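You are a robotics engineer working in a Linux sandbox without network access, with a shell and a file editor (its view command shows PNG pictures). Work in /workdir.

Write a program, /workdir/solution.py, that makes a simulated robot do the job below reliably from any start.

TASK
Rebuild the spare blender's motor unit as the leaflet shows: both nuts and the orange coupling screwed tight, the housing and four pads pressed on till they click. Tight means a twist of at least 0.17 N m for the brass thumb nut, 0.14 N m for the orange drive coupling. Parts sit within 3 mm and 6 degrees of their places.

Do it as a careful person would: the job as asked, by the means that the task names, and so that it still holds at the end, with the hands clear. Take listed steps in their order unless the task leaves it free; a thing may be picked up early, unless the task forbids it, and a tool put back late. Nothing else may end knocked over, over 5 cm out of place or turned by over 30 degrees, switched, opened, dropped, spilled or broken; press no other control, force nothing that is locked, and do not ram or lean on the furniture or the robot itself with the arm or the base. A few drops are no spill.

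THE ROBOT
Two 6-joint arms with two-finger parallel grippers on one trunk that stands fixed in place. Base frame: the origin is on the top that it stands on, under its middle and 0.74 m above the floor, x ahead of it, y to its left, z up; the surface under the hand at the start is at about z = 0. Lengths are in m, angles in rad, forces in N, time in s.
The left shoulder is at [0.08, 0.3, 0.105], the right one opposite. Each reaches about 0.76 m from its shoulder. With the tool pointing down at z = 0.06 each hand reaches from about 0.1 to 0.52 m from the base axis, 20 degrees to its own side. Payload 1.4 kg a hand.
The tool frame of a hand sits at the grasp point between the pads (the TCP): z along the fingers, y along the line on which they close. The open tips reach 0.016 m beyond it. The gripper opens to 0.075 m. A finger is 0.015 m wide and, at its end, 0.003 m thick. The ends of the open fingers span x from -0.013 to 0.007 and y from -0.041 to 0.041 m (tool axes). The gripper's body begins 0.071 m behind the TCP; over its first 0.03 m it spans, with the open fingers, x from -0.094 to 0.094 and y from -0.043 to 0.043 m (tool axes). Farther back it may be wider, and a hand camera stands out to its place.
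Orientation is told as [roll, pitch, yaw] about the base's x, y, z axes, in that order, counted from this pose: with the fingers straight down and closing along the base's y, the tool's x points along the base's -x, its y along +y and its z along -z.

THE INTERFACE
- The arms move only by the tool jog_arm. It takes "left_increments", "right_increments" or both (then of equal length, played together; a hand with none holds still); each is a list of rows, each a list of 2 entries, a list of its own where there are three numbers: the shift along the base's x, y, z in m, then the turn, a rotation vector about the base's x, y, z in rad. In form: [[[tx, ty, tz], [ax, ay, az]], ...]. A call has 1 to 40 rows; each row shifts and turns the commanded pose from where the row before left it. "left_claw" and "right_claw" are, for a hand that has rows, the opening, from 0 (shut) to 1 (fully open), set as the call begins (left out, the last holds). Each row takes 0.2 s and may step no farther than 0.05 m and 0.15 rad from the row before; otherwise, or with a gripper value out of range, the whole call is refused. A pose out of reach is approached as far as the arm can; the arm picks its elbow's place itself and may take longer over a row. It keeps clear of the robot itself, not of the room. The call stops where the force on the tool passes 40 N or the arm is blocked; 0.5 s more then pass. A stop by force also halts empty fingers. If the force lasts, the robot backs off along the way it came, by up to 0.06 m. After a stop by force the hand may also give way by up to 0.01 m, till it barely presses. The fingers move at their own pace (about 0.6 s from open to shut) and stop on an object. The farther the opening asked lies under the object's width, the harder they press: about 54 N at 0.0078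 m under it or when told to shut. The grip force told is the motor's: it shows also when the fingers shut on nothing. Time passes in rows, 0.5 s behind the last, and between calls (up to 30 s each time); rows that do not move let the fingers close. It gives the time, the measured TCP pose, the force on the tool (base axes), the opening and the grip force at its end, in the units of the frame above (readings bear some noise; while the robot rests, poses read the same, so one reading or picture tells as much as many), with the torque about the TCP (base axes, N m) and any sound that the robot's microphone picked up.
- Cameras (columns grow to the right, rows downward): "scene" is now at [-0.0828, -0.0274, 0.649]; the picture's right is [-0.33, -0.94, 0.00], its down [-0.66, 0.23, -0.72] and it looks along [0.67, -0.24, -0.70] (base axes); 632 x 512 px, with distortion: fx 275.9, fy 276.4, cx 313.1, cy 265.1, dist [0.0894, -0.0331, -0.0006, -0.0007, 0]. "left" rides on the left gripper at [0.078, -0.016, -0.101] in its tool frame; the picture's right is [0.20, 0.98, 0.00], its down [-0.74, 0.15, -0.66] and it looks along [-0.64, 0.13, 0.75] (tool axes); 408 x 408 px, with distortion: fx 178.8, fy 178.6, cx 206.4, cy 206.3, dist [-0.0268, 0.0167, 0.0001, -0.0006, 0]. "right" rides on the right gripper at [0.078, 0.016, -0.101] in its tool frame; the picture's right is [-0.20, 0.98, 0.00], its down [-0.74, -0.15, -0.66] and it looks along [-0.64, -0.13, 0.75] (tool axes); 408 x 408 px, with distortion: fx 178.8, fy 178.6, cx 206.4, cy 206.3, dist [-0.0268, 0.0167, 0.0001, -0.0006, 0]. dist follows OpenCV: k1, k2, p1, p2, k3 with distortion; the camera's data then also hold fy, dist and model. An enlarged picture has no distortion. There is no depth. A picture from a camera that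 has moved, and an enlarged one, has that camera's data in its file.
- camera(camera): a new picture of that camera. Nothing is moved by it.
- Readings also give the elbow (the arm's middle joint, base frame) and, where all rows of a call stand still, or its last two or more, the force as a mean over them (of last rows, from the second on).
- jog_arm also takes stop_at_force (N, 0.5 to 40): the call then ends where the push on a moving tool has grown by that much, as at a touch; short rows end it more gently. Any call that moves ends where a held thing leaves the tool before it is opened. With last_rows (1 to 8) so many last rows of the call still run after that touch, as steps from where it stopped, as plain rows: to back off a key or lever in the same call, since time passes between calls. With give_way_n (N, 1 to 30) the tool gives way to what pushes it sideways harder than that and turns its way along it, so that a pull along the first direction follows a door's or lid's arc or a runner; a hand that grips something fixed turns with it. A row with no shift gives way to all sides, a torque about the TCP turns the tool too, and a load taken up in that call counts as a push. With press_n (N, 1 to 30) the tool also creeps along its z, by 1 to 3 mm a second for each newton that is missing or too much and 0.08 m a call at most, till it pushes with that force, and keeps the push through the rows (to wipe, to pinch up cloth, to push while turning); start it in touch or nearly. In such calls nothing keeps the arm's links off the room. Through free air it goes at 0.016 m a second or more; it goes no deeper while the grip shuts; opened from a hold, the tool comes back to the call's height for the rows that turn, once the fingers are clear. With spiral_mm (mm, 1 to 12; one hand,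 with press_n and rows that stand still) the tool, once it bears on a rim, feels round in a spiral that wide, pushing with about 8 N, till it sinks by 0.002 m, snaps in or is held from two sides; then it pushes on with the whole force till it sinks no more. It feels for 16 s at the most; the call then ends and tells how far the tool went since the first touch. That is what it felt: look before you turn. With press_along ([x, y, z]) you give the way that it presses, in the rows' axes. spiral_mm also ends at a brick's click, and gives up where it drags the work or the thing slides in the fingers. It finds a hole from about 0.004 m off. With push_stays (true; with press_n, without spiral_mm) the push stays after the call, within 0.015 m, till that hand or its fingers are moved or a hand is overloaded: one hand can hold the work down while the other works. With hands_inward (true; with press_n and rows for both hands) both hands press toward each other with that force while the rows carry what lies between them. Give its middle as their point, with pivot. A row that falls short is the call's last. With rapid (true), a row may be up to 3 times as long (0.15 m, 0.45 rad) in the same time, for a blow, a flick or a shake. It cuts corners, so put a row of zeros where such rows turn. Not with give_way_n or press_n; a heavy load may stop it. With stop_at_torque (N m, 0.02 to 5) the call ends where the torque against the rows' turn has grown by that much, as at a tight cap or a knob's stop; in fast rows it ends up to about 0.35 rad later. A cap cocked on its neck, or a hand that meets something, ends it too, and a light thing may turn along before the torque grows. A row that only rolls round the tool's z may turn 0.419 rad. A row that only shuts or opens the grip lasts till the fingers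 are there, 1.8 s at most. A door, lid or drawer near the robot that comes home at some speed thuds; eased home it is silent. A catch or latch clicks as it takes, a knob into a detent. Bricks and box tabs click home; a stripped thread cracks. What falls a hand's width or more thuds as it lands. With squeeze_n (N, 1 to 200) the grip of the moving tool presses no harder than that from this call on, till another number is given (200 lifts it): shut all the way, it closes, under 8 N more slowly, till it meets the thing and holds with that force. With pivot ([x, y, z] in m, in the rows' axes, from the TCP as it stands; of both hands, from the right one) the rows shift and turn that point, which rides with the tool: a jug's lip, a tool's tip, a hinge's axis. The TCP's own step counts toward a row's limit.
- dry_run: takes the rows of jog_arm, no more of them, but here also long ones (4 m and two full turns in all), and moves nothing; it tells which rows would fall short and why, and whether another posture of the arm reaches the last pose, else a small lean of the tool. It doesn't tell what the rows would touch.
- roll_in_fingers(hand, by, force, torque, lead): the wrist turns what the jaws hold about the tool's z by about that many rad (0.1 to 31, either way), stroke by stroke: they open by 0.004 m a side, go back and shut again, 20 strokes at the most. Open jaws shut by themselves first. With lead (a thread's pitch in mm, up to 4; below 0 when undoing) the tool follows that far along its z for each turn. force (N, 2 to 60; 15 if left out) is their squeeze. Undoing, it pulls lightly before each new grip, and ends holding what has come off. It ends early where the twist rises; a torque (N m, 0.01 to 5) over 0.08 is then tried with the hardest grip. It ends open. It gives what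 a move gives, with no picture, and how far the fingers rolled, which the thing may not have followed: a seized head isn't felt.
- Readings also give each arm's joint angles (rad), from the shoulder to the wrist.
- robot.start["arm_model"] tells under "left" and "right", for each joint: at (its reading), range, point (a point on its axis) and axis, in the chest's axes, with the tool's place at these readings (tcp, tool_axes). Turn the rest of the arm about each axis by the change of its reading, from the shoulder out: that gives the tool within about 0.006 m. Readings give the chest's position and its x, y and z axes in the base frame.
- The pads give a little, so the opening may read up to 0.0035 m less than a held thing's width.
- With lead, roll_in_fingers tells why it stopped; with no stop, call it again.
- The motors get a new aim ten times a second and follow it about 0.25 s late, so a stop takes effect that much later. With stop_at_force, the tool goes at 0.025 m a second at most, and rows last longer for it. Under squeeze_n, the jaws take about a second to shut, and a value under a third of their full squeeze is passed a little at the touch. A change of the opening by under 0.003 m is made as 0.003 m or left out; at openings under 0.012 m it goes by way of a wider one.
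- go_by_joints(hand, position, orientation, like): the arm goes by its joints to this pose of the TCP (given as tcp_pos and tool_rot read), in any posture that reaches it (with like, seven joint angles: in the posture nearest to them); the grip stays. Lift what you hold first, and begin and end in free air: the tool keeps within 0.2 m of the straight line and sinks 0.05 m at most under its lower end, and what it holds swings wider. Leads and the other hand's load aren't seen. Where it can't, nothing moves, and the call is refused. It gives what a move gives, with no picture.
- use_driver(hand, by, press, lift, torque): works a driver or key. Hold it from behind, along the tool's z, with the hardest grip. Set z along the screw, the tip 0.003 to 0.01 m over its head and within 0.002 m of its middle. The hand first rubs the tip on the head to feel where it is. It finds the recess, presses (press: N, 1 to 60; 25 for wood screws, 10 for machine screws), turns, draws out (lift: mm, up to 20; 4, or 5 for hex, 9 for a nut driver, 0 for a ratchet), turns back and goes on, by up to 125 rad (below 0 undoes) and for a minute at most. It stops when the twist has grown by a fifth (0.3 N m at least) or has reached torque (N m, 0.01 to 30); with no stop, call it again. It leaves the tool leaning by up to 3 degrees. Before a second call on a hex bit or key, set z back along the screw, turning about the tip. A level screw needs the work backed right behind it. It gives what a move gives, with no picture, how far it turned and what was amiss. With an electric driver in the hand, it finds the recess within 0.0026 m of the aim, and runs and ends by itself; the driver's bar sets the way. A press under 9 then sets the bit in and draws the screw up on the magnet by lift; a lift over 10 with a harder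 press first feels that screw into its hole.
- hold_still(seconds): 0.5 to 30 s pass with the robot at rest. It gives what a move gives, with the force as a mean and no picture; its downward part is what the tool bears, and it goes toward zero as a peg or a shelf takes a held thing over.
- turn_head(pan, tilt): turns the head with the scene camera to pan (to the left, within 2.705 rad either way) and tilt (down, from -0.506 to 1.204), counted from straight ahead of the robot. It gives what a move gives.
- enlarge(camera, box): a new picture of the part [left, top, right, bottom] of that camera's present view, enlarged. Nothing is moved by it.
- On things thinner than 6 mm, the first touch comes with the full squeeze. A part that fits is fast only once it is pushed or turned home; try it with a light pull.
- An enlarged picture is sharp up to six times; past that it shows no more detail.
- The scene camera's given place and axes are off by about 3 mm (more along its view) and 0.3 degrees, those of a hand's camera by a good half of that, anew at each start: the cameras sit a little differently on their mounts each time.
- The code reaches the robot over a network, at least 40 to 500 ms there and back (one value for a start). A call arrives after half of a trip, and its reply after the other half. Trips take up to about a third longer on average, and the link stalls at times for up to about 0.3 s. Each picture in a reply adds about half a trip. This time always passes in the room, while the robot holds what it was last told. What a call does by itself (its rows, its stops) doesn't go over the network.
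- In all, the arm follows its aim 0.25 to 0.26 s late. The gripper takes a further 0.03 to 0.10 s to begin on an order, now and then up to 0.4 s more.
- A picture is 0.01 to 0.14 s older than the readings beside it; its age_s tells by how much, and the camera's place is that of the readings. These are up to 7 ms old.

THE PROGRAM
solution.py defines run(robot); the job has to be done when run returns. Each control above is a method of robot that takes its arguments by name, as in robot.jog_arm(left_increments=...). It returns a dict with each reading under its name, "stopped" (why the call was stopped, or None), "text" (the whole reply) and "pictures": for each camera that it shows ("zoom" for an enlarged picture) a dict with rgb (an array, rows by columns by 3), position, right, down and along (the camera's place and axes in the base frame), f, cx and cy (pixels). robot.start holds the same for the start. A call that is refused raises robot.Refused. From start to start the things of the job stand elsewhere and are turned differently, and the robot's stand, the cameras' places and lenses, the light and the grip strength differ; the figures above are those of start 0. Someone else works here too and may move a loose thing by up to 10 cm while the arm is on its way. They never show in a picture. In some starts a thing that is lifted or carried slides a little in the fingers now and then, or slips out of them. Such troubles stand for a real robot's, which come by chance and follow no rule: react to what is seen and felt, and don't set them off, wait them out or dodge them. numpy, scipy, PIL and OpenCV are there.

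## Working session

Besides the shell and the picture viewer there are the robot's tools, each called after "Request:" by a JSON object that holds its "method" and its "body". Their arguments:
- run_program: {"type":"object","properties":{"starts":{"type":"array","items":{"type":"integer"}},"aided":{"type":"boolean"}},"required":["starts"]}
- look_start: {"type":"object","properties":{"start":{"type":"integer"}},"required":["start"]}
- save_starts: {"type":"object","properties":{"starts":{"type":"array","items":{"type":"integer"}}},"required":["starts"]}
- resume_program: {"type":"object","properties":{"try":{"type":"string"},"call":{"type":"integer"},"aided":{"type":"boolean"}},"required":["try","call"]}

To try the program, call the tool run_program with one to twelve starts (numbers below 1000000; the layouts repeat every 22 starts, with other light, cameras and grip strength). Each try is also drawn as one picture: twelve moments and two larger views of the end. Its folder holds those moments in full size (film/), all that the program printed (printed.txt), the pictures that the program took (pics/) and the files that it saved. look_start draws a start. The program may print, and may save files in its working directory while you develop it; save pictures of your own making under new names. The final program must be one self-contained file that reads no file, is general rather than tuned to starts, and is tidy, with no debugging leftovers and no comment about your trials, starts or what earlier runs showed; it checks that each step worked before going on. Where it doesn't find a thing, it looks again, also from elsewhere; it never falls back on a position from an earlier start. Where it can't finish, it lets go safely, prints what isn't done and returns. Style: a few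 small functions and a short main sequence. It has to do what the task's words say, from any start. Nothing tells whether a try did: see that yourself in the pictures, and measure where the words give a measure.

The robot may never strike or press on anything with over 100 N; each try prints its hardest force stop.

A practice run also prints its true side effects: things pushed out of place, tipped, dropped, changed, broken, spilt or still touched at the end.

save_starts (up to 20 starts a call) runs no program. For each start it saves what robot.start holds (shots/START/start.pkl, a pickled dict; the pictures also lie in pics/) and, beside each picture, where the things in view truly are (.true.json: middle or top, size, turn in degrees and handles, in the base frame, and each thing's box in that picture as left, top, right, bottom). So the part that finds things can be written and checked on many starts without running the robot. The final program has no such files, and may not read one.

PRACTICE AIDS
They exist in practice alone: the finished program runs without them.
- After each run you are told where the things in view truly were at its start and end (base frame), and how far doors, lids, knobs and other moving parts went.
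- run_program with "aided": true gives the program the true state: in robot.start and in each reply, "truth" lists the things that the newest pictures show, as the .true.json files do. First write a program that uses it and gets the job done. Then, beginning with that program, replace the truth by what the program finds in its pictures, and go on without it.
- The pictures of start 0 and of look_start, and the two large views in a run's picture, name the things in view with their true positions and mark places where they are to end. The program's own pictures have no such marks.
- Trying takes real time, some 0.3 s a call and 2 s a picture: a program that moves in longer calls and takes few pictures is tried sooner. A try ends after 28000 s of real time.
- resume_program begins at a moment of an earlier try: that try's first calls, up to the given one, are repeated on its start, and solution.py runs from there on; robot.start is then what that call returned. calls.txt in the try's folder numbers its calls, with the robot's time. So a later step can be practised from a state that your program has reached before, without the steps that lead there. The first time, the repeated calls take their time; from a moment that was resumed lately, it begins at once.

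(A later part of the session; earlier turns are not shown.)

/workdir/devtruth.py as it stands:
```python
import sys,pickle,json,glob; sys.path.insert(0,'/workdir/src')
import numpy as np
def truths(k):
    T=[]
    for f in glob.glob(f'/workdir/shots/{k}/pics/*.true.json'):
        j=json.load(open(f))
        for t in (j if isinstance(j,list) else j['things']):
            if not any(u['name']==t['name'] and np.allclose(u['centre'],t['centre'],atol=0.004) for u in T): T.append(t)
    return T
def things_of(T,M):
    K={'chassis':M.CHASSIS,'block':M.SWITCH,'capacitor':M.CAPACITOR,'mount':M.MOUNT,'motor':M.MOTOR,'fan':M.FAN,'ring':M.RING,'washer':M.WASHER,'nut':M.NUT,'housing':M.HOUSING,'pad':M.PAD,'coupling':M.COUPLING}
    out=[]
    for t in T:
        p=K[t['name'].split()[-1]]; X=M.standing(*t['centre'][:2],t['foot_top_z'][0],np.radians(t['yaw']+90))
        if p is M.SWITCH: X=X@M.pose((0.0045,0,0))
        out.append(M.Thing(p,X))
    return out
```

```bash
cd /workdir; cut -c1-200 runs/019_start0/log.txt; tail -22 runs/019_start1/log.txt | cut -c1-200
```

```text
   9.1 survey 19
  29.5 CHECKPOINT before housing call 17
  29.5 plan housing right 0.6018
  34.4 travel right -0 0  [  3.13  -0.49   6.7    4.67 -34.84  -2.75]
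  34.4 look #1 chassis 0.86 d [ -2.9   2.2  -3.    3.4  22.9 -15. ] at [ 350.4 -217.    -3. ]
  34.4 offsets [  1.7 -16.3   6.8 -11.3   7.6 -13.9]
  37.8 travel right -0 0  [ -2.9   0.8  -2.5 -14.1   4.4  -5.6]
  37.8 look #2 chassis 0.85 d [ 1.7 -0.9  0.5 -2.2  0.  -5.3] at [ 355.1 -220.1    0.5]
  37.8 offsets [  2.5 -18.3  10.2 -12.7   5.9 -16.3]
  41.6 travel right -0.07 0  [-4.   2.8 -2.   8.8 19.4 12.7]
  41.6 look #3 housing 0.75 d [ 1.   1.5  2.7 -8.8 -1.  -3.3] at [ 443.2 -456.6   10.7]
  45.8 line_up 1 [-0.5 -0.4  0.6 -3.5 -4.9 -3.2]
  45.8 look #4 housing 0.71 d [-0.1 -0.5  0.2 -2.6 -0.6  2.2] at [ 444.3 -453.9    9.2]
  47.3 at grip [-0.   0.9  0.8 -0.1 -7.1  3. ]
  48.8 gripped 0.0416 54.4 [ -0.2   0.4   1.    1.1 -10.5   2. ]
  53.8 travel right -0.15 0  [ -1.1  -6.1   1.9 -17.2   3.1   1.3]
  53.8 scene #5 chassis 0.79 d [ 0.1 -0.   0.  -0.4 -1.7 -1.9] at [ 353.5 -219.2    0. ]
  53.8 scene #6 housing 0.82 d [-3.2 -5.   1.5 -7.4 -1.2  1.5] at [ 348.7 -232.3  156.4]
  58.0 line_up 1 [ 0.9  0.4  0.7 -2.6 -1.3  0.7]
  58.0 scene #7 chassis 0.80 d [-0.2  0.2  0.3 -0.  -0.2  0.4] at [ 353.2 -218.9    0.3]
  58.0 scene #8 housing 0.81 d [-0.   0.8 -0.2 -3.8 -2.   1. ] at [ 352.3 -218.4  149. ]
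  61.4 scene #9 chassis 0.62 d [-2.5  2.2  3.5 -0.6  1.   6.3] at [ 350.8 -216.9    3.5]
  61.4 scene #10 housing 0.85 d [ 2.4 -2.3 -2.3  1.9 -0.2 -5.5] at [ 354.2 -222.7   62.9]
  63.8 line_up 0 [-0.4 -0.4 -0.4 -1.5 -1.  -1.9]
  63.8 scene #11 chassis 0.63 d [-2.3  2.   3.3 -0.3  0.9  5.9] at [ 351.  -217.2    3.3]
  63.8 scene #12 housing 0.85 d [ 0.2  0.4  0.2  0.3 -1.1  0.3] at [ 353.8 -218.2   60.6]
  69.7 line_up 2 [ 0.  -0.3 -0.3 -1.1  2.2 -3.4]
  70.7 lowered housing to 0.035 at [-1.1  0.1 34.7] [3.4, 2.0, -0.7]
  73.1 lowered housing to -0.001 at [-0.7 -0.8  0.2] [2.5, 1.7, 1.8]
  73.1 scene #13 chassis 0.47 d [-6.   3.8 -0.8  0.2 -0.1 -0.3] at [ 347.4 -215.3   -0.8]
  73.1 scene #14 housing 0.84 d [ 4.5 -2.2  3.9 -0.4  0.1  3.1] at [ 358.  -222.3   17.1]
  73.1 SEEN housing [ 3.1 -4.1  4.1] [-0.7 -4.6  7. ]
  77.2 pushed 10 [ 4.  -4.2  2.5] [ 11.6 -49.3   6.4] [-1.4, 0.3, 10.5]
  77.2   < jog_arm heard: snap
  80.8 pushed 20 [ 3.8 -4.1 -2.1] [ 19.1 -81.2   7.7] [-7.1, -1.3, 19.2]
  84.4 pushed 30 [ 3.7 -4.3 -3.1] [  25.4 -104.8    7. ] [-14.3, -2.4, 29.6]
  85.2 TROUBLE the housing did not click
  90.9 travel right -0.35 0  [-31.4  10.9   2.7  35.8 100.9  -9.4]
  90.9 CRASH Traceback (most recent call last):
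  File "/workdir/src/h_build.py", line 188, in build_in
    fitting.insert()
    ~~~~~~~~~~~~~~^^
  File "/workdir/src/h_build.py", line 98, in insert
    self.push_home()
    ~~~~~~~~~~~~~~^^
  File "/workdir/src/h_build.py", line 88, in push_home
    raise Trouble(f"the {self.thing} did not click")
a_geometry.Trouble: the housing did not click

During handling of the above exception, another exception occurred:

Traceback (most recent call last):
  File "solution.py", line 14, in run
    build_in(b,part,seat,entry); truth(b,part)
    ~~~~~~~~^^^^^^^^^^^^^^^^^^^
  File "/workdir/src/h_build.py", line 194, in build_in
    free_hands(bench)
    ~~~~~~~~~~^^^^^^^
  File "/workdir/src/h_build.py", line 178, in free_hands
    set_down(bench, arm, *arm.taken_at)
    ~~~~~~~~^^^^^^^^^^^^^^^^^^^^^^^^^^^
  File "/workdir/src/g_job.py", line 52, in set_down
    bench.travel(arm, arm.joints_for(tool_for(arm, raised(spot, 0.02), planned)))
    ~~~~~~~~~~~~^^^^^^^^^^^^^^^^^^^^^^^^^^^^^^^^^^^^^^^^^^^^^^^^^^^^^^^^^^^^^^^^^
  File "/workdir/src/f_bench.py", line 159, in travel
    raise Trouble(f"the {arm.side} arm was stopped on its way")
a_geometry.Trouble: the right arm was stopped on its way

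    self.look(arm, thing, 0.035, anchor=True)
    ~~~~~~~~~^^^^^^^^^^^^^^^^^^^^^^^^^^^^^^^^
  File "/workdir/src/f_bench.py", line 102, in look
    raise Trouble(f"the {thing} is not where it was")
a_geometry.Trouble: the chassis is not where it was

During handling of the above exception, another exception occurred:

Traceback (most recent call last):
  File "solution.py", line 14, in run
    build_in(b,part,seat,entry); truth(b,part)
    ~~~~~~~~^^^^^^^^^^^^^^^^^^^
  File "/workdir/src/h_build.py", line 195, in build_in
    bench.survey()
    ~~~~~~~~~~~~^^
  File "/workdir/src/f_bench.py", line 75, in survey
    self.find_unit(view)
    ~~~~~~~~~~~~~~^^^^^^
  File "/workdir/src/f_bench.py", line 90, in find_unit
    raise Trouble(f"the {cover} is not in sight")
a_geometry.Trouble: the chassis is not in sight
```

View /workdir/runs/019_start0/film.png

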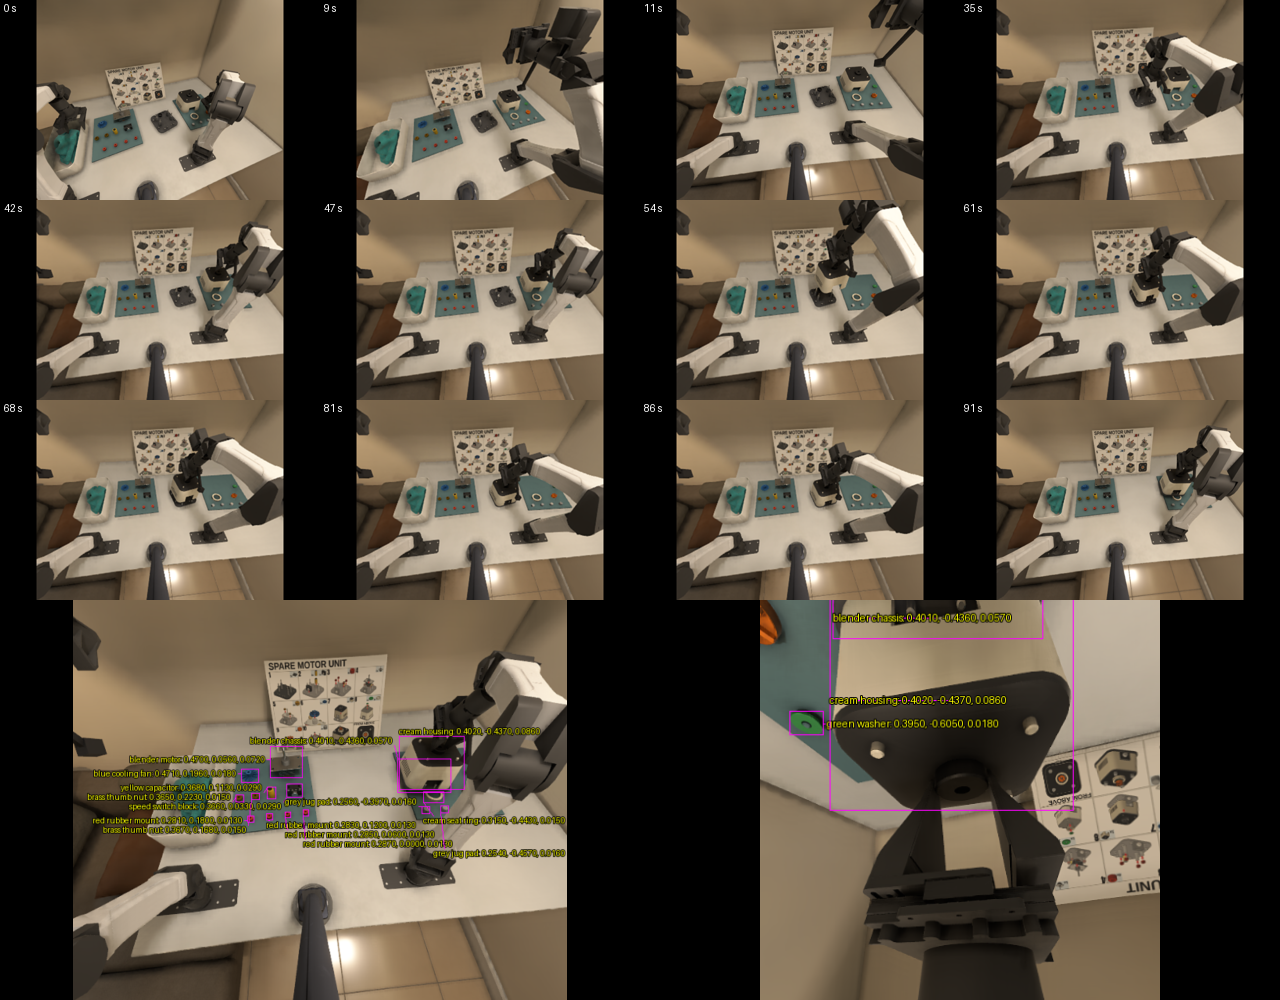

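```bash
cd /workdir && grep -v "^ \{2,\}[~^a-zA-Z]" runs/019_start21/log.txt | cut -c1-170 | head -70
```

```text
   9.4 survey 19
  34.6 CHECKPOINT before housing call 17
  34.6 plan housing right 0.9571
  39.0 travel right -0 0  [ -0.99  -1.09   0.87   1.8  -11.86  -5.32]
  39.0 look #1 housing 0.82 d [ 13.7   2.9   9.3   1.3 -94.8   2.5] at [ 424.5 -201.1   17.3]
  39.0 offsets [-16.6  53.9 -49.6  84.3 -25.3  -8.2]
  43.1 travel right -0 0  [ -2.    0.4   0.  -14.1   8.1   5. ]
  43.1 look #2 housing 0.75 d [-7.8 -1.1  1.2  8.9 -4.2 -6.4] at [ 402.9 -205.     9.2]
  43.1 offsets [-11.8  69.9 -65.   87.7 -19.7  -7.7]
  47.3 travel right -0.07 0  [  2.7   0.5   5.8   8.1 -14.7  -2. ]
  47.3 look #3 housing 0.68 d [-4.3 -4.8  3.   3.3 -4.1 -2.8] at [ 406.5 -208.7   11. ]
  50.1 line_up 0 [-0.1 -0.  -0.   4.1  2.3 -3.4]
  50.1 look #4 housing 0.58 d [-0.3 -0.5  0.8 -0.1 -0.9  0.2] at [ 404.8 -210.1    9.9]
  52.2 at grip [ 0.9 -0.4  1.2 -0.3 -6.1  0.5]
  53.9 gripped 0.0413 56.7 [ 0.4  0.4  0.8  4.9 -3.8  4.7]
  62.2 travel right -0.5 0  [  4.4  -4.6  -6.1 -45.    2.9   1.8]
  62.2 scene #5 chassis 0.81 d [ 0.1  0.  -0.3 -0.8  0.  -0.3] at [337.4  79.5  -0.3]
  62.2 scene #6 housing 0.81 d [  9.8 -11.7   3.6   4.    6.3   2.1] at [351.2  57.8 150.4]
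  67.2 line_up 1 [ 0.2 -1.   1.5 -1.7  3.9  7.5]
  67.2 scene #7 chassis 0.83 d [ 0.4  0.1 -0.8 -0.3 -0.   0.8] at [337.8  79.6  -0.8]
  67.2 scene #8 housing 0.89 d [-2.4  1.2 -2.9 -2.1  6.5  7. ] at [335.2  81.7 145.7]
  71.1 scene #9 chassis 0.80 d [-0.2 -0.1  0.1  0.3  0.7  1.9] at [337.2  79.4   0.1]
  71.1 scene #10 housing 0.89 d [ 0.9  0.1 -1.9 -3.   0.7 -3.8] at [336.2  74.8  62.5]
  81.9 line_up 4 [-0.5 -0.2  0.9 -1.1 -3.3 -4.1]
  81.9 scene #11 chassis 0.84 d [-0.1 -0.1 -0.1 -0.   0.9  0.2] at [337.3  79.4  -0.1]
  81.9 scene #12 housing 0.87 d [-0.2  0.   0.2  0.7 -0.6  0.9] at [337.3  79.9  59.3]
  86.8 line_up 1 [-0.6  0.2 -1.  -3.1 -2.7 -1.9]
  88.2 lowered housing to 0.035 at [-0.7 -1.1 34.6] [2.5, 4.7, 0.9]
  90.6 lowered housing to -0.001 at [-1.4 -0.8  2.6] [1.0, 3.5, -0.6]
  90.6 scene #13 chassis 0.95 d [-0.3 -0.1  0.3  0.1  0.9  0.5] at [337.1  79.4   0.3]
  90.6 scene #14 housing 0.86 d [ 1.   0.6  0.6  2.3 -0.9  1.6] at [337.3  79.4  16.2]
  90.6 SEEN housing [-0.6 -1.2  3.3] [8.9 3.3 5.8]
  95.2 pushed 10 [ 1.4 -0.7  1.5] [ 48.7 -36.6  16.6] [-2.9, -2.2, 8.5]
  98.9 pushed 20 [ 1.1 -0.3 -1. ] [ 91.7 -76.9  20.5] [-9.5, -10.8, 17.5]
 102.7 pushed 30 [28.5  6.8 -9. ] [ 219.1 -188.3    9.7] [-13.5, -11.0, 20.9]
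 103.8 TROUBLE the housing did not click
 112.1 travel right -0.5 0.02169  [ -7.   -1.3   3.7  14.7  40.1 -14.9]
 115.7 set down [ 21.7   7.8  14.7  26.5 -81.1  16.6] [2.3, -2.9, 7.0]
 120.9 travel left -0 0  [ 0.  -0.8  0.1  1.9  2.6 -3.8]
 125.0 travel right -0 0  [  2.6   1.6   3.4 -10.7  -2.4   7.3]
 125.0 survey 19
 125.0 plan housing right 1.038
 151.6 travel right -0 0  [ -2.5  -2.9   7.5  -5.9  -9.4 -27.9]
 151.6 look #15 housing 0.65 d [-8.1 -5.   4.2 -3.4  3.8  3.2] at [ 401.5 -215.8   12.2]
 154.3 line_up 0 [  0.8  -2.    1.    1.3   1.6 -11.7]
 154.3 look #16 housing 0.61 d [-0.1 -2.   0.2  3.6 -3.6 -6.7] at [ 401.4 -216.6    9.5]
 158.4 at grip [ 2.2  1.   1.   7.7 -8.9  0.9]
 160.2 gripped 0.0413 56.7 [ 2.   1.3  1.   7.4 -8.8  1.7]
 168.8 travel right -0.5 0  [  0.8  -5.7  -4.3 -51.    1.7   5.1]
 168.8 scene #17 chassis 0.85 d [ 0.3  0.2 -0.5 -0.2 -0.9 -0.1] at [354.  103.2  -0.5]
 168.8 scene #18 housing 0.73 d [ 11.5 -12.1   5.2   5.5   8.7   5. ] at [365.8  79.  153.9]
 175.5 line_up 2 [ 0.4 -1.6  0.7  2.9  2.8  2. ]
 175.5 scene #19 chassis 0.89 d [ 0.3  0.2 -0.4 -0.3 -0.1 -0.6] at [354.  103.2  -0.4]
 175.5 scene #20 housing 0.83 d [-0.5  1.9 -1.   1.9 -0.7  8.3] at [353.1 106.1 148.4]
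 179.5 scene #21 chassis 0.86 d [-1.2 -0.6  1.5  0.5  1.1 -1.3] at [352.5 102.4   1.5]
 179.5 scene #22 housing 0.90 d [ 2.2  1.8 -3.  -3.   1.3 -0.4] at [354.5  99.4  62.4]
 184.3 line_up 1 [-0.3 -0.3  0.4 -1.7  3.1 -4.1]
 184.3 scene #23 chassis 0.84 d [-0.  -0.1 -0.4  0.6  1.  -0.1] at [353.7 102.9  -0.4]
 184.3 scene #24 housing 0.90 d [-0.8 -0.4  1.8 -0.8  0.1 -1.6] at [353.7 103.2  61.4]
 197.1 line_up 5 [ 0.2  0.1 -0.4  2.   2.2 -2.6]
 198.3 lowered housing to 0.035 at [-0.8 -1.2 34.9] [0.8, 5.7, -0.8]
 200.8 lowered housing to -0.001 at [-1.2 -1.8  5. ] [1.9, 5.2, -0.4]
 200.8 scene #25 chassis 0.46 d [-4.8  0.1 -0.7  0.1 -0.1 -2.7] at [348.9 103.1  -0.7]
 200.8 scene #26 housing 0.86 d [ 4.4 -0.   2.  -0.9  1.3  1.5] at [358.4 101.7  20. ]
 200.8 SEEN housing [ 2.7 -4.   7. ] [ 6.4 -2.7  3.8]
 209.8 line_up 2 [-0.4  0.4 -1.   2.2  1.2 -5.4]
 209.8 scene #27 chassis 0.84 d [ 0.  -0.  -0.4  1.   1.   0.2] at [353.8 103.   -0.4]
 209.8 scene #28 housing 0.90 d [-4.9 -0.7 -3.  -2.5 -0.1  0.9] at [349.4 101.7  58. ]
 218.6 line_up 3 [-0.4 -0.9  1.3 -5.6 -2.4  3.7]
 219.9 lowered housing to 0.035 at [-0.2 -0.6 33.4] [1.2, 4.0, -2.9]
```

```bash
cd /workdir && grep -E "SEEN|SPIRAL|lowered|CHECK |TROUBLE|plan|relay|TRUE|survey" runs/019_start1/log.txt | cut -c1-150; tail -48 runs/019_start1/log.txt | head -8 | cut -c1-150; echo; grep -E "SEEN|SPIRAL|lowered|CHECK |TROUBLE|plan|relay|TRUE|survey|scene|<" runs/019_start6/log.txt | cut -c1-150 | head -70
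```

```text
   8.7 survey 19
   8.7 plan mount right 0.1067
  65.3 lowered mount to 0.0217 at [ 0.7  0.1 24.2] [2.0, 1.4, 3.6]
  67.2 lowered mount to -0.003 at [ 1.1 -0.4  0.3] [2.1, 1.4, 1.0]
  67.2 SEEN mount [ 0.2 -0.6  1.8] [  4.9 -14.7  -1.1]
  69.9 CHECK #11 mount 0.86 d [-0.1 -0.4  0.8 -4.1 -5.6 -0. ] at [ 380.4 -175.9   59.5]
  69.9    TRUE chassis [[0.348, -0.219], [0.0, 0.088], -97.0, 0]
  69.9    TRUE mount [[0.375, -0.177], [0.058, 0.068], -128.0, 0]
  69.9 plan mount right 0.2116
  96.6 lowered mount to 0.0217 at [ 1.3 -0.8 21.8] [0.2, 0.6, 2.5]
  98.2 lowered mount to -0.003 at [ 1.5 -0.7 -1.9] [1.4, 0.6, 4.8]
  98.2 SEEN mount [-0.1 -0.3 -0.2] [16.  22.1 -2. ]
 101.0 CHECK #20 mount 0.65 d [-1.   0.2  0.9  2.1 54.1 -0. ] at [ 328.2 -260.3   59.5]
 101.0    TRUE chassis [[0.348, -0.219], [0.0, 0.088], -97.0, 0]
 101.0    TRUE mount [[0.32, -0.263], [0.058, 0.068], -150.0, 0]
 101.0    TRUE mount [[0.375, -0.177], [0.058, 0.068], -128.0, 0]
 101.0 plan mount right 0.4128
 130.2 lowered mount to 0.014 at [ 0.9 -0.2 16.4] [-0.2, 1.3, 2.3]
 131.6 lowered mount to -0.003 at [ 1.5 -0.1 -1.4] [1.1, 0.7, 6.0]
 131.6 SEEN mount [ 0.6 -0.3 -0.2] [5.4 8.  0.6]
 134.4 CHECK #29 mount 0.74 d [-0.6 -0.   0.3  1.2 21.7  0. ] at [ 375.1 -265.3   59.1]
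 134.4    TRUE chassis [[0.348, -0.219], [0.0, 0.088], -97.0, 0]
 134.4    TRUE mount [[0.363, -0.268], [0.058, 0.068], -152.0, 0]
 134.4    TRUE mount [[0.32, -0.263], [0.058, 0.068], -150.0, 0]
 134.4    TRUE mount [[0.375, -0.177], [0.058, 0.068], -128.0, 0]
 134.4 plan mount right 0.6128
 134.4 relay [160.   0.   0.] 1.718e-17 0.1329
 172.5 lowered mount to 0.014 at [ 0.7 -0.5 14.7] [-0.3, 1.1, 1.1]
 173.9 lowered mount to -0.003 at [ 1.5 -0.9  0.1] [-0.8, 0.4, 6.2]
 173.9 SEEN mount [ 0.2 -0.6  0.9] [ 3.6 10.6 -3.2]
 176.7 CHECK #38 mount 0.55 d [  1.   -0.2   0.6 -12.8  32.8  -0. ] at [ 345.  -169.1   59.6]
 176.7    TRUE chassis [[0.348, -0.219], [0.0, 0.088], -97.0, 0]
 176.7    TRUE mount [[0.332, -0.172], [0.058, 0.068], -133.0, 0]
 176.7    TRUE mount [[0.363, -0.268], [0.058, 0.068], -152.0, 0]
 176.7    TRUE mount [[0.32, -0.263], [0.058, 0.068], -150.0, 0]
 176.7    TRUE mount [[0.375, -0.177], [0.058, 0.068], -128.0, 0]
 176.7 plan motor right 0.6503
 217.5 lowered motor to 0.012 at [-0.4 -0.1 11. ] [0.5, 1.0, -4.2]
 218.7 lowered motor to -0.003 at [-0.3  0.   0.8] [-0.4, 1.0, 1.4]
 218.7 SEEN motor [-0.6  0.2  1.2] [ -2.   -3.  -11.5]
 221.7 CHECK #51 motor 0.72 d [-1.6 -1.7  1.  -8.5 11.4 -4.7] at [ 355.7 -220.5   18. ]
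 221.7    TRUE chassis [[0.348, -0.219], [0.0, 0.088], -97.0, 0]
 221.7    TRUE motor [[0.347, -0.22], [0.018, 0.146], -97.0, 0]
 221.7 plan fan left 5.274
 221.7 relay [160.   0.   0.] 0.1282 0.3381
 235.4 TROUBLE the chassis is not where it was
    self.arm, pick, self.planned = choose_grip(self.bench, self.thing, self.goal, lift)
    bench.survey()
  File "/workdir/src/f_bench.py", line 75, in survey
 218.7 SEEN motor [-0.6  0.2  1.2] [ -2.   -3.  -11.5]
 221.7 CHECK #51 motor 0.72 d [-1.6 -1.7  1.  -8.5 11.4 -4.7] at [ 355.7 -220.5   18. ]
 221.7    TRUE chassis [[0.348, -0.219], [0.0, 0.088], -97.0, 0]
 221.7    TRUE motor [[0.347, -0.22], [0.018, 0.146], -97.0, 0]
 221.7 plan fan left 5.274
 221.7 relay [160.   0.   0.] 0.1282 0.3381
 228.3 travel right -0 0  [ 2.6  1.   3.6 -9.1 -4.4 10. ]
 235.4 travel left -0 0  [ 0.1  5.5  4.7 -5.  -1.  10.3]

   9.5 survey 19
   9.5 plan mount left 0.2275
  77.4 lowered mount to 0.0217 at [ 0.7  0.3 23.6] [0.1, -0.9, 1.6]
  79.5 lowered mount to -0.003 at [ 0.6  0.5 -2.2] [0.7, 0.5, 3.9]
  79.5 SEEN mount [-0.1  0.6 -0.9] [-3.2  5.6  2.7]
  83.8 CHECK #11 mount 0.84 d [-1.3  0.9  0.9 -1.4 -4.4  0. ] at [324.1 146.2  59.5]
  83.8    TRUE chassis [[0.302, 0.103], [0.0, 0.088], -101.0, 0]
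  83.8    TRUE mount [[0.332, 0.145], [0.058, 0.068], -53.0, 0]
  83.8 plan mount left 0.2269
 115.6 lowered mount to 0.0217 at [ 0.4 -0.1 22.4] [0.2, -2.0, 1.0]
 117.7 lowered mount to -0.003 at [ 0.3 -0.4 -1.5] [0.4, -1.3, 4.9]
 117.7 SEEN mount [-0.3 -0.2 -0.4] [ 17.  -33.5   4.5]
 121.9 CHECK #20 mount 0.77 d [-0.8  1.3  0.9 -2.3 -4.4  0. ] at [262.7  65.9  59.6]
 121.9    TRUE chassis [[0.302, 0.103], [0.0, 0.088], -101.0, 0]
 121.9    TRUE mount [[0.272, 0.062], [0.058, 0.068], -91.0, 0]
 121.9    TRUE mount [[0.332, 0.145], [0.058, 0.068], -53.0, 0]
 121.9 plan mount left 0.2028
 158.1 lowered mount to 0.014 at [ 0.4  0.3 13.7] [-0.6, -1.3, 1.5]
 159.8 lowered mount to -0.003 at [ 0.3  0.4 -1.7] [-5.7, 3.4, 0.4]
 159.8 SEEN mount [ 0.4  0.7 -0.5] [ 0.3 -6.4  4.5]
 164.0 CHECK #29 mount 0.81 d [ 0.4  0.6  0.9 -3.9 -9.6  0. ] at [305.1  58.7  59.7]
 164.0    TRUE chassis [[0.302, 0.103], [0.0, 0.088], -101.0, 0]
 164.0    TRUE mount [[0.316, 0.054], [0.058, 0.068], -112.0, 0]
 164.0    TRUE mount [[0.272, 0.062], [0.058, 0.068], -91.0, 0]
 164.0    TRUE mount [[0.332, 0.145], [0.058, 0.068], -53.0, 0]
 164.0 plan mount left 0.1808
 201.9 lowered mount to 0.014 at [ 0.5  0.5 15. ] [-0.2, -0.7, 1.3]
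 203.6 lowered mount to -0.003 at [ 0.7  0.1 -1.4] [1.8, -2.2, 5.5]
 203.6 SEEN mount [-0.   0.6 -0.6] [-18.8   4.3  -2.3]
 207.8 CHECK #38 mount 0.82 d [-0.6  1.5  0.9 -1.3 -5.7 -0. ] at [276.3 157.7  59.9]
 207.8    TRUE chassis [[0.302, 0.103], [0.0, 0.088], -101.0, 0]
 207.8    TRUE mount [[0.289, 0.153], [0.058, 0.068], -145.0, 0]
 207.8    TRUE mount [[0.316, 0.054], [0.058, 0.068], -112.0, 0]
 207.8    TRUE mount [[0.272, 0.062], [0.058, 0.068], -91.0, 0]
 207.8    TRUE mount [[0.332, 0.145], [0.058, 0.068], -53.0, 0]
 207.8 plan motor left 0.1812
 256.8 lowered motor to 0.012 at [-0.1  0.  12.6] [-0.6, -1.6, -4.8]
 258.5 lowered motor to -0.003 at [-0.9  0.3  0.8] [1.2, -2.3, -0.1]
 258.5 SEEN motor [-0.5  0.3  0.9] [ 0.2 -0.3 -1.7]
 262.9 CHECK #51 motor 0.76 d [-0.8  0.6  0.9  2.9 10.9  0.2] at [288.9 107.   17.7]
 262.9    TRUE chassis [[0.302, 0.103], [0.0, 0.088], -101.0, 0]
 262.9    TRUE motor [[0.302, 0.103], [0.018, 0.146], -101.0, 0]
 262.9 plan fan left 0.3551
 304.9 lowered fan to 0.0462 at [ 0.3 -0.1 46.4] [3.1, -3.4, 2.8]
 307.8 lowered fan to -0.003 at [-1.1  0.2 -0.1] [4.2, -4.0, 4.7]
 307.8 SEEN fan [-0.6  0.6  0.7] [-5.9 -0.9 -1.1]
 311.9 CHECK #60 fan 0.72 d [ 0.6  1.   0.6 -3.9  2.3  0. ] at [291.6 107.2  92.3]
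 311.9    TRUE chassis [[0.302, 0.103], [0.0, 0.088], -101.0, 0]
 311.9    TRUE fan [[0.302, 0.104], [0.092, 0.111], -143.0, 0]
 315.0 plan housing right 0.9335
 353.8 scene #65 chassis 0.71 d [ 11.  -11.3   1.1  -0.4   1.3 -16.7] at [302.   95.2   0.8]
 353.8 scene #66 housing 0.79 d [-13.8   3.1  -3.9 -15.1  -5.7  32.5] at [284.3  97.2 146.2]
 361.1 scene #67 chassis 0.72 d [ 11.  -11.3   1.1  -0.3   0.7 -16.8] at [302.   95.2   0.8]
 361.1 scene #68 housing 0.82 d [-2.   0.4 -1.3 -2.3  4.6  2.8] at [289.7 107.2 149.9]
 365.2 scene #69 chassis 0.83 d [ 11.6 -10.5   0.1   0.4   0.7 -12.4] at [302.7  95.9  -0.2]
 365.2 scene #70 housing 0.84 d [ 0.2 -2.4  0.5 -1.1  2.6 -3.3] at [287.1  99.2  64. ]
 372.4 scene #71 chassis 0.83 d [ 10.6 -11.2   2.    0.7   1.1 -12. ] at [301.6  95.2   1.7]
 372.4 scene #72 housing 0.85 d [ 1.2  0.3 -1.4 -0.5 -1.5 -1.3] at [292.1 107.   57.4]
 378.8 lowered housing to 0.035 at [-1.3 -0.5 34.6] [0.4, 4.5, 0.9]
 381.3 lowered housing to -0.001 at [-1.4  0.6  3.3] [0.3, 4.0, 0.3]
 381.3 scene #73 chassis 0.64 d [ 10.5 -10.4   0.4  -0.    0.1   4.1] at [301.5  96.1   0.1]
 381.3 scene #74 housing 0.84 d [  0.5  -1.4   1.7   1.5   1.9 -13.5] at [290.7 104.9  17.7]
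 381.3 SEEN housing [-2.1 -1.2  5. ] [  5.1  -2.6 -11.6]
 390.0   < jog_arm stops so far: 1, the hardest at 42 N | stopped in row 12 (right hand): the force on the tool passed its limit at 42 N (the readings
 393.2   < go_by_joints stops so far: 1, the hardest at 42 N
 394.3 TROUBLE the housing did not click
 394.3   < jog_arm stops so far: 1, the hardest at 42 N
 395.8   < jog_arm stops so far: 1, the hardest at 42 N
 402.9   < jog_arm stops so far: 1, the hardest at 42 N
 404.6   < jog_arm stops so far: 1, the hardest at 42 N
```

```bash
cd /workdir; ls; ls src runs; wc -l src/*.py; cat solution.py; cat devrun.py
```

```text
__pycache__
an1.py
an2.py
an3.py
an4.py
cal1.py
cal2.py
cal3.py
cal4.py
cal5.py
cal6.py
cal7.py
cal8.py
calib.py
ck.py
dev.py
devrun.py
devtruth.py
mont.py
old_test010.py
pics
runs
sheet.py
shots
solution.py
src
start0
vis0.py
viz.py
runs:
001_start0
003_start0
004_start0
004_start2
004_start6
004_start7
005_start2
006_start0
006_start2
006_start7
007_start11
007_start2
007_start6
008_start0
008_start2
009_start15
009_start6
010_start15
010_start6
011_start0
011_start1
011_start11
011_start15
011_start2
011_start21
011_start6
012_start0
012_start2
012_start21
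013_start21
014_start21
015_start21
016_start21
017_start21
018_start21
019_start0
019_start1
019_start21
019_start6

src:
__pycache__
a_geometry.py
b_vision.py
c_parts.py
c_search.py
d_arm.py
e_plan.py
f_bench.py
g_job.py
h_build.py
  184 src/a_geometry.py
  135 src/b_vision.py
  112 src/c_parts.py
   93 src/c_search.py
  163 src/d_arm.py
   56 src/e_plan.py
  159 src/f_bench.py
  113 src/g_job.py
  198 src/h_build.py
 1213 total
import sys,traceback; sys.path.insert(0,'/workdir')
from devrun import *
import h_build as M
from h_build import *
PLAN={0:[HOUSING,RING,PAD],21:[HOUSING,RING,PAD],1:[MOUNT,MOTOR,FAN,HOUSING,WASHER,COUPLING],6:[MOUNT,MOTOR,FAN,HOUSING,WASHER,COUPLING]}
def run(robot):
    robot,b,label=load(robot,M)
    try:
        if b is None:
            b=STATE['job']=Bench(robot); b.survey()
        for part in PLAN[START]:
            if part in(HOUSING,PAD,COUPLING): save(b,'before '+part.name)
            for seat,entry in part.seats[len(b.all(part,True)):]:
                build_in(b,part,seat,entry); truth(b,part)
    except Exception: note('CRASH',traceback.format_exc())
import sys,pickle,os,time; sys.path.insert(0,'/workdir/src'); sys.path.insert(0,'/workdir')
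import numpy as np, builtins, cv2
from PIL import Image
from devtruth import things_of
import b_vision as V
np.set_printoptions(linewidth=200,suppress=True,precision=1)
LOG=open('log.txt','w',buffering=1); STATE={'n':0,'job':None}
os.makedirs('v',exist_ok=True)
def fmt(a):
    if isinstance(a,np.ndarray): return str(a*1000)
    if isinstance(a,float): return '%.4g'%a
    return str(a)
def note(tag,*a):
    job=STATE['job']; t=job.readings['time_s'] if job else 0
    if tag=='survey':
        v,th=a; from viz import draw
        draw(v,[(t.part.shape,t.T,(0,255,0)) for t in th],0.7).save('survey_%d.jpg'%t); pickle.dump(dict(rgb=cv2.imencode('.png',v.rgb)[1],f=v.f,centre=v.centre,T=v.T),open('survey_%d.pkl'%t,'wb'))
        print(f'{t:6.1f} survey',len(th),file=LOG)
    elif tag=='spot': pass
    elif len(a)>3 and hasattr(a[1],'rgb'):
        thing,v,T,s=a[:4]; n=STATE['n']=STATE['n']+1
        from viz import draw
        np.set_printoptions(precision=1)
        draw(v,[(thing.part.shape,T,(0,255,0))],1.0,job.blockers(thing),f'{n} {tag} {thing} {s:.2f}').save(f'v/{n:03d}.jpg',quality=85)
        pickle.dump(dict(tag=tag,name=str(thing),rgb=cv2.imencode('.png',v.rgb)[1],f=v.f,centre=v.centre,T=v.T,blockers=v.blockers,others=job.blockers(thing),prior=thing.T,fit=T),open(f'v/{n:03d}.pkl','wb'))
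        print(f'{t:6.1f} {tag} #{n} {thing} {s:.2f} d',fmt(V.gap(thing.T,T)),'at',fmt(T[:3,3]),file=LOG)
    else: print(f'{t:6.1f} {tag}',*map(fmt,a),file=LOG)
builtins.note=note
import glob
class Proxy:
    def __init__(s,r,start): s._r=r; s.start=start; s.n=0; s.Refused=r.Refused
    def __getattr__(s,k):
        f=getattr(s._r,k)
        def g(**a):
            s.n+=1; r=f(**a); x=[l for l in r['text'].split('\n') if l and not l.startswith(('left_','right_','chest','head','time_s','left joints','right joints'))]
            if x and k not in('camera','enlarge'): note('  <',k,' | '.join(x)[:400])
            return r
        return g
START=int(os.getcwd().split('start')[-1].split('_')[0])
def save(job,label,**extra):
    job.extra=extra
    r=job.robot; objs=(job,*job.arms)
    job.arms[0].call('hold_still',seconds=0.5)
    for o in objs: o.robot=None
    parts=sys.modules['c_parts'] if 'c_parts' in sys.modules else STATE['M']
    class P(pickle.Pickler):
        def persistent_id(s,o): return o.name if isinstance(o,parts.Part) else None
    with open('ck_%.1f.pkl'%job.readings['time_s'],'wb') as f: P(f).dump((job,r.start,r.n,label))
    for o in objs: o.robot=r
    note('CHECKPOINT',label,'call',r.n)
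def load(robot,M):
    STATE['M']=M
    if 'arm_model' in robot.start and robot.start['time_s']==0: return Proxy(robot,robot.start),None,None
    t=robot.start['time_s']; fs=[f for f in glob.glob(f'/workdir/runs/*start{START}*/ck_*.pkl') if abs(float(f.split('ck_')[1][:-4])-t)<0.35]
    class U(pickle.Unpickler):
        def persistent_load(s,n): return getattr(M,n.upper())
    job,start,n,label=U(open(sorted(fs)[-1],'rb')).load(); r=Proxy(robot,start); r.n=n
    for o in (job,*job.arms): o.robot=r
    job.readings.update(robot.start); STATE['job']=job
    return r,job,label
def truth(b,part):
    r=b.robot.camera(camera='scene').get('truth',[]); arm=min(b.arms,key=lambda a:a.tool[2,3])
    r=r+b.robot.camera(camera=arm.side).get('truth',[]); C=b.built(STATE['M'].CHASSIS).T; seen=[]
    for t in r:
        n=t['name'].split()[-1]
        if (n=='chassis' or part.name in t['name']) and np.linalg.norm(np.array(t['centre'][:2])-C[:2,3])<0.09 and t['centre'] not in seen:
            seen.append(t['centre']); note('   TRUE',n,str([t['centre'][:2],t['foot_top_z'],t['yaw'],t['tilt']]))
```

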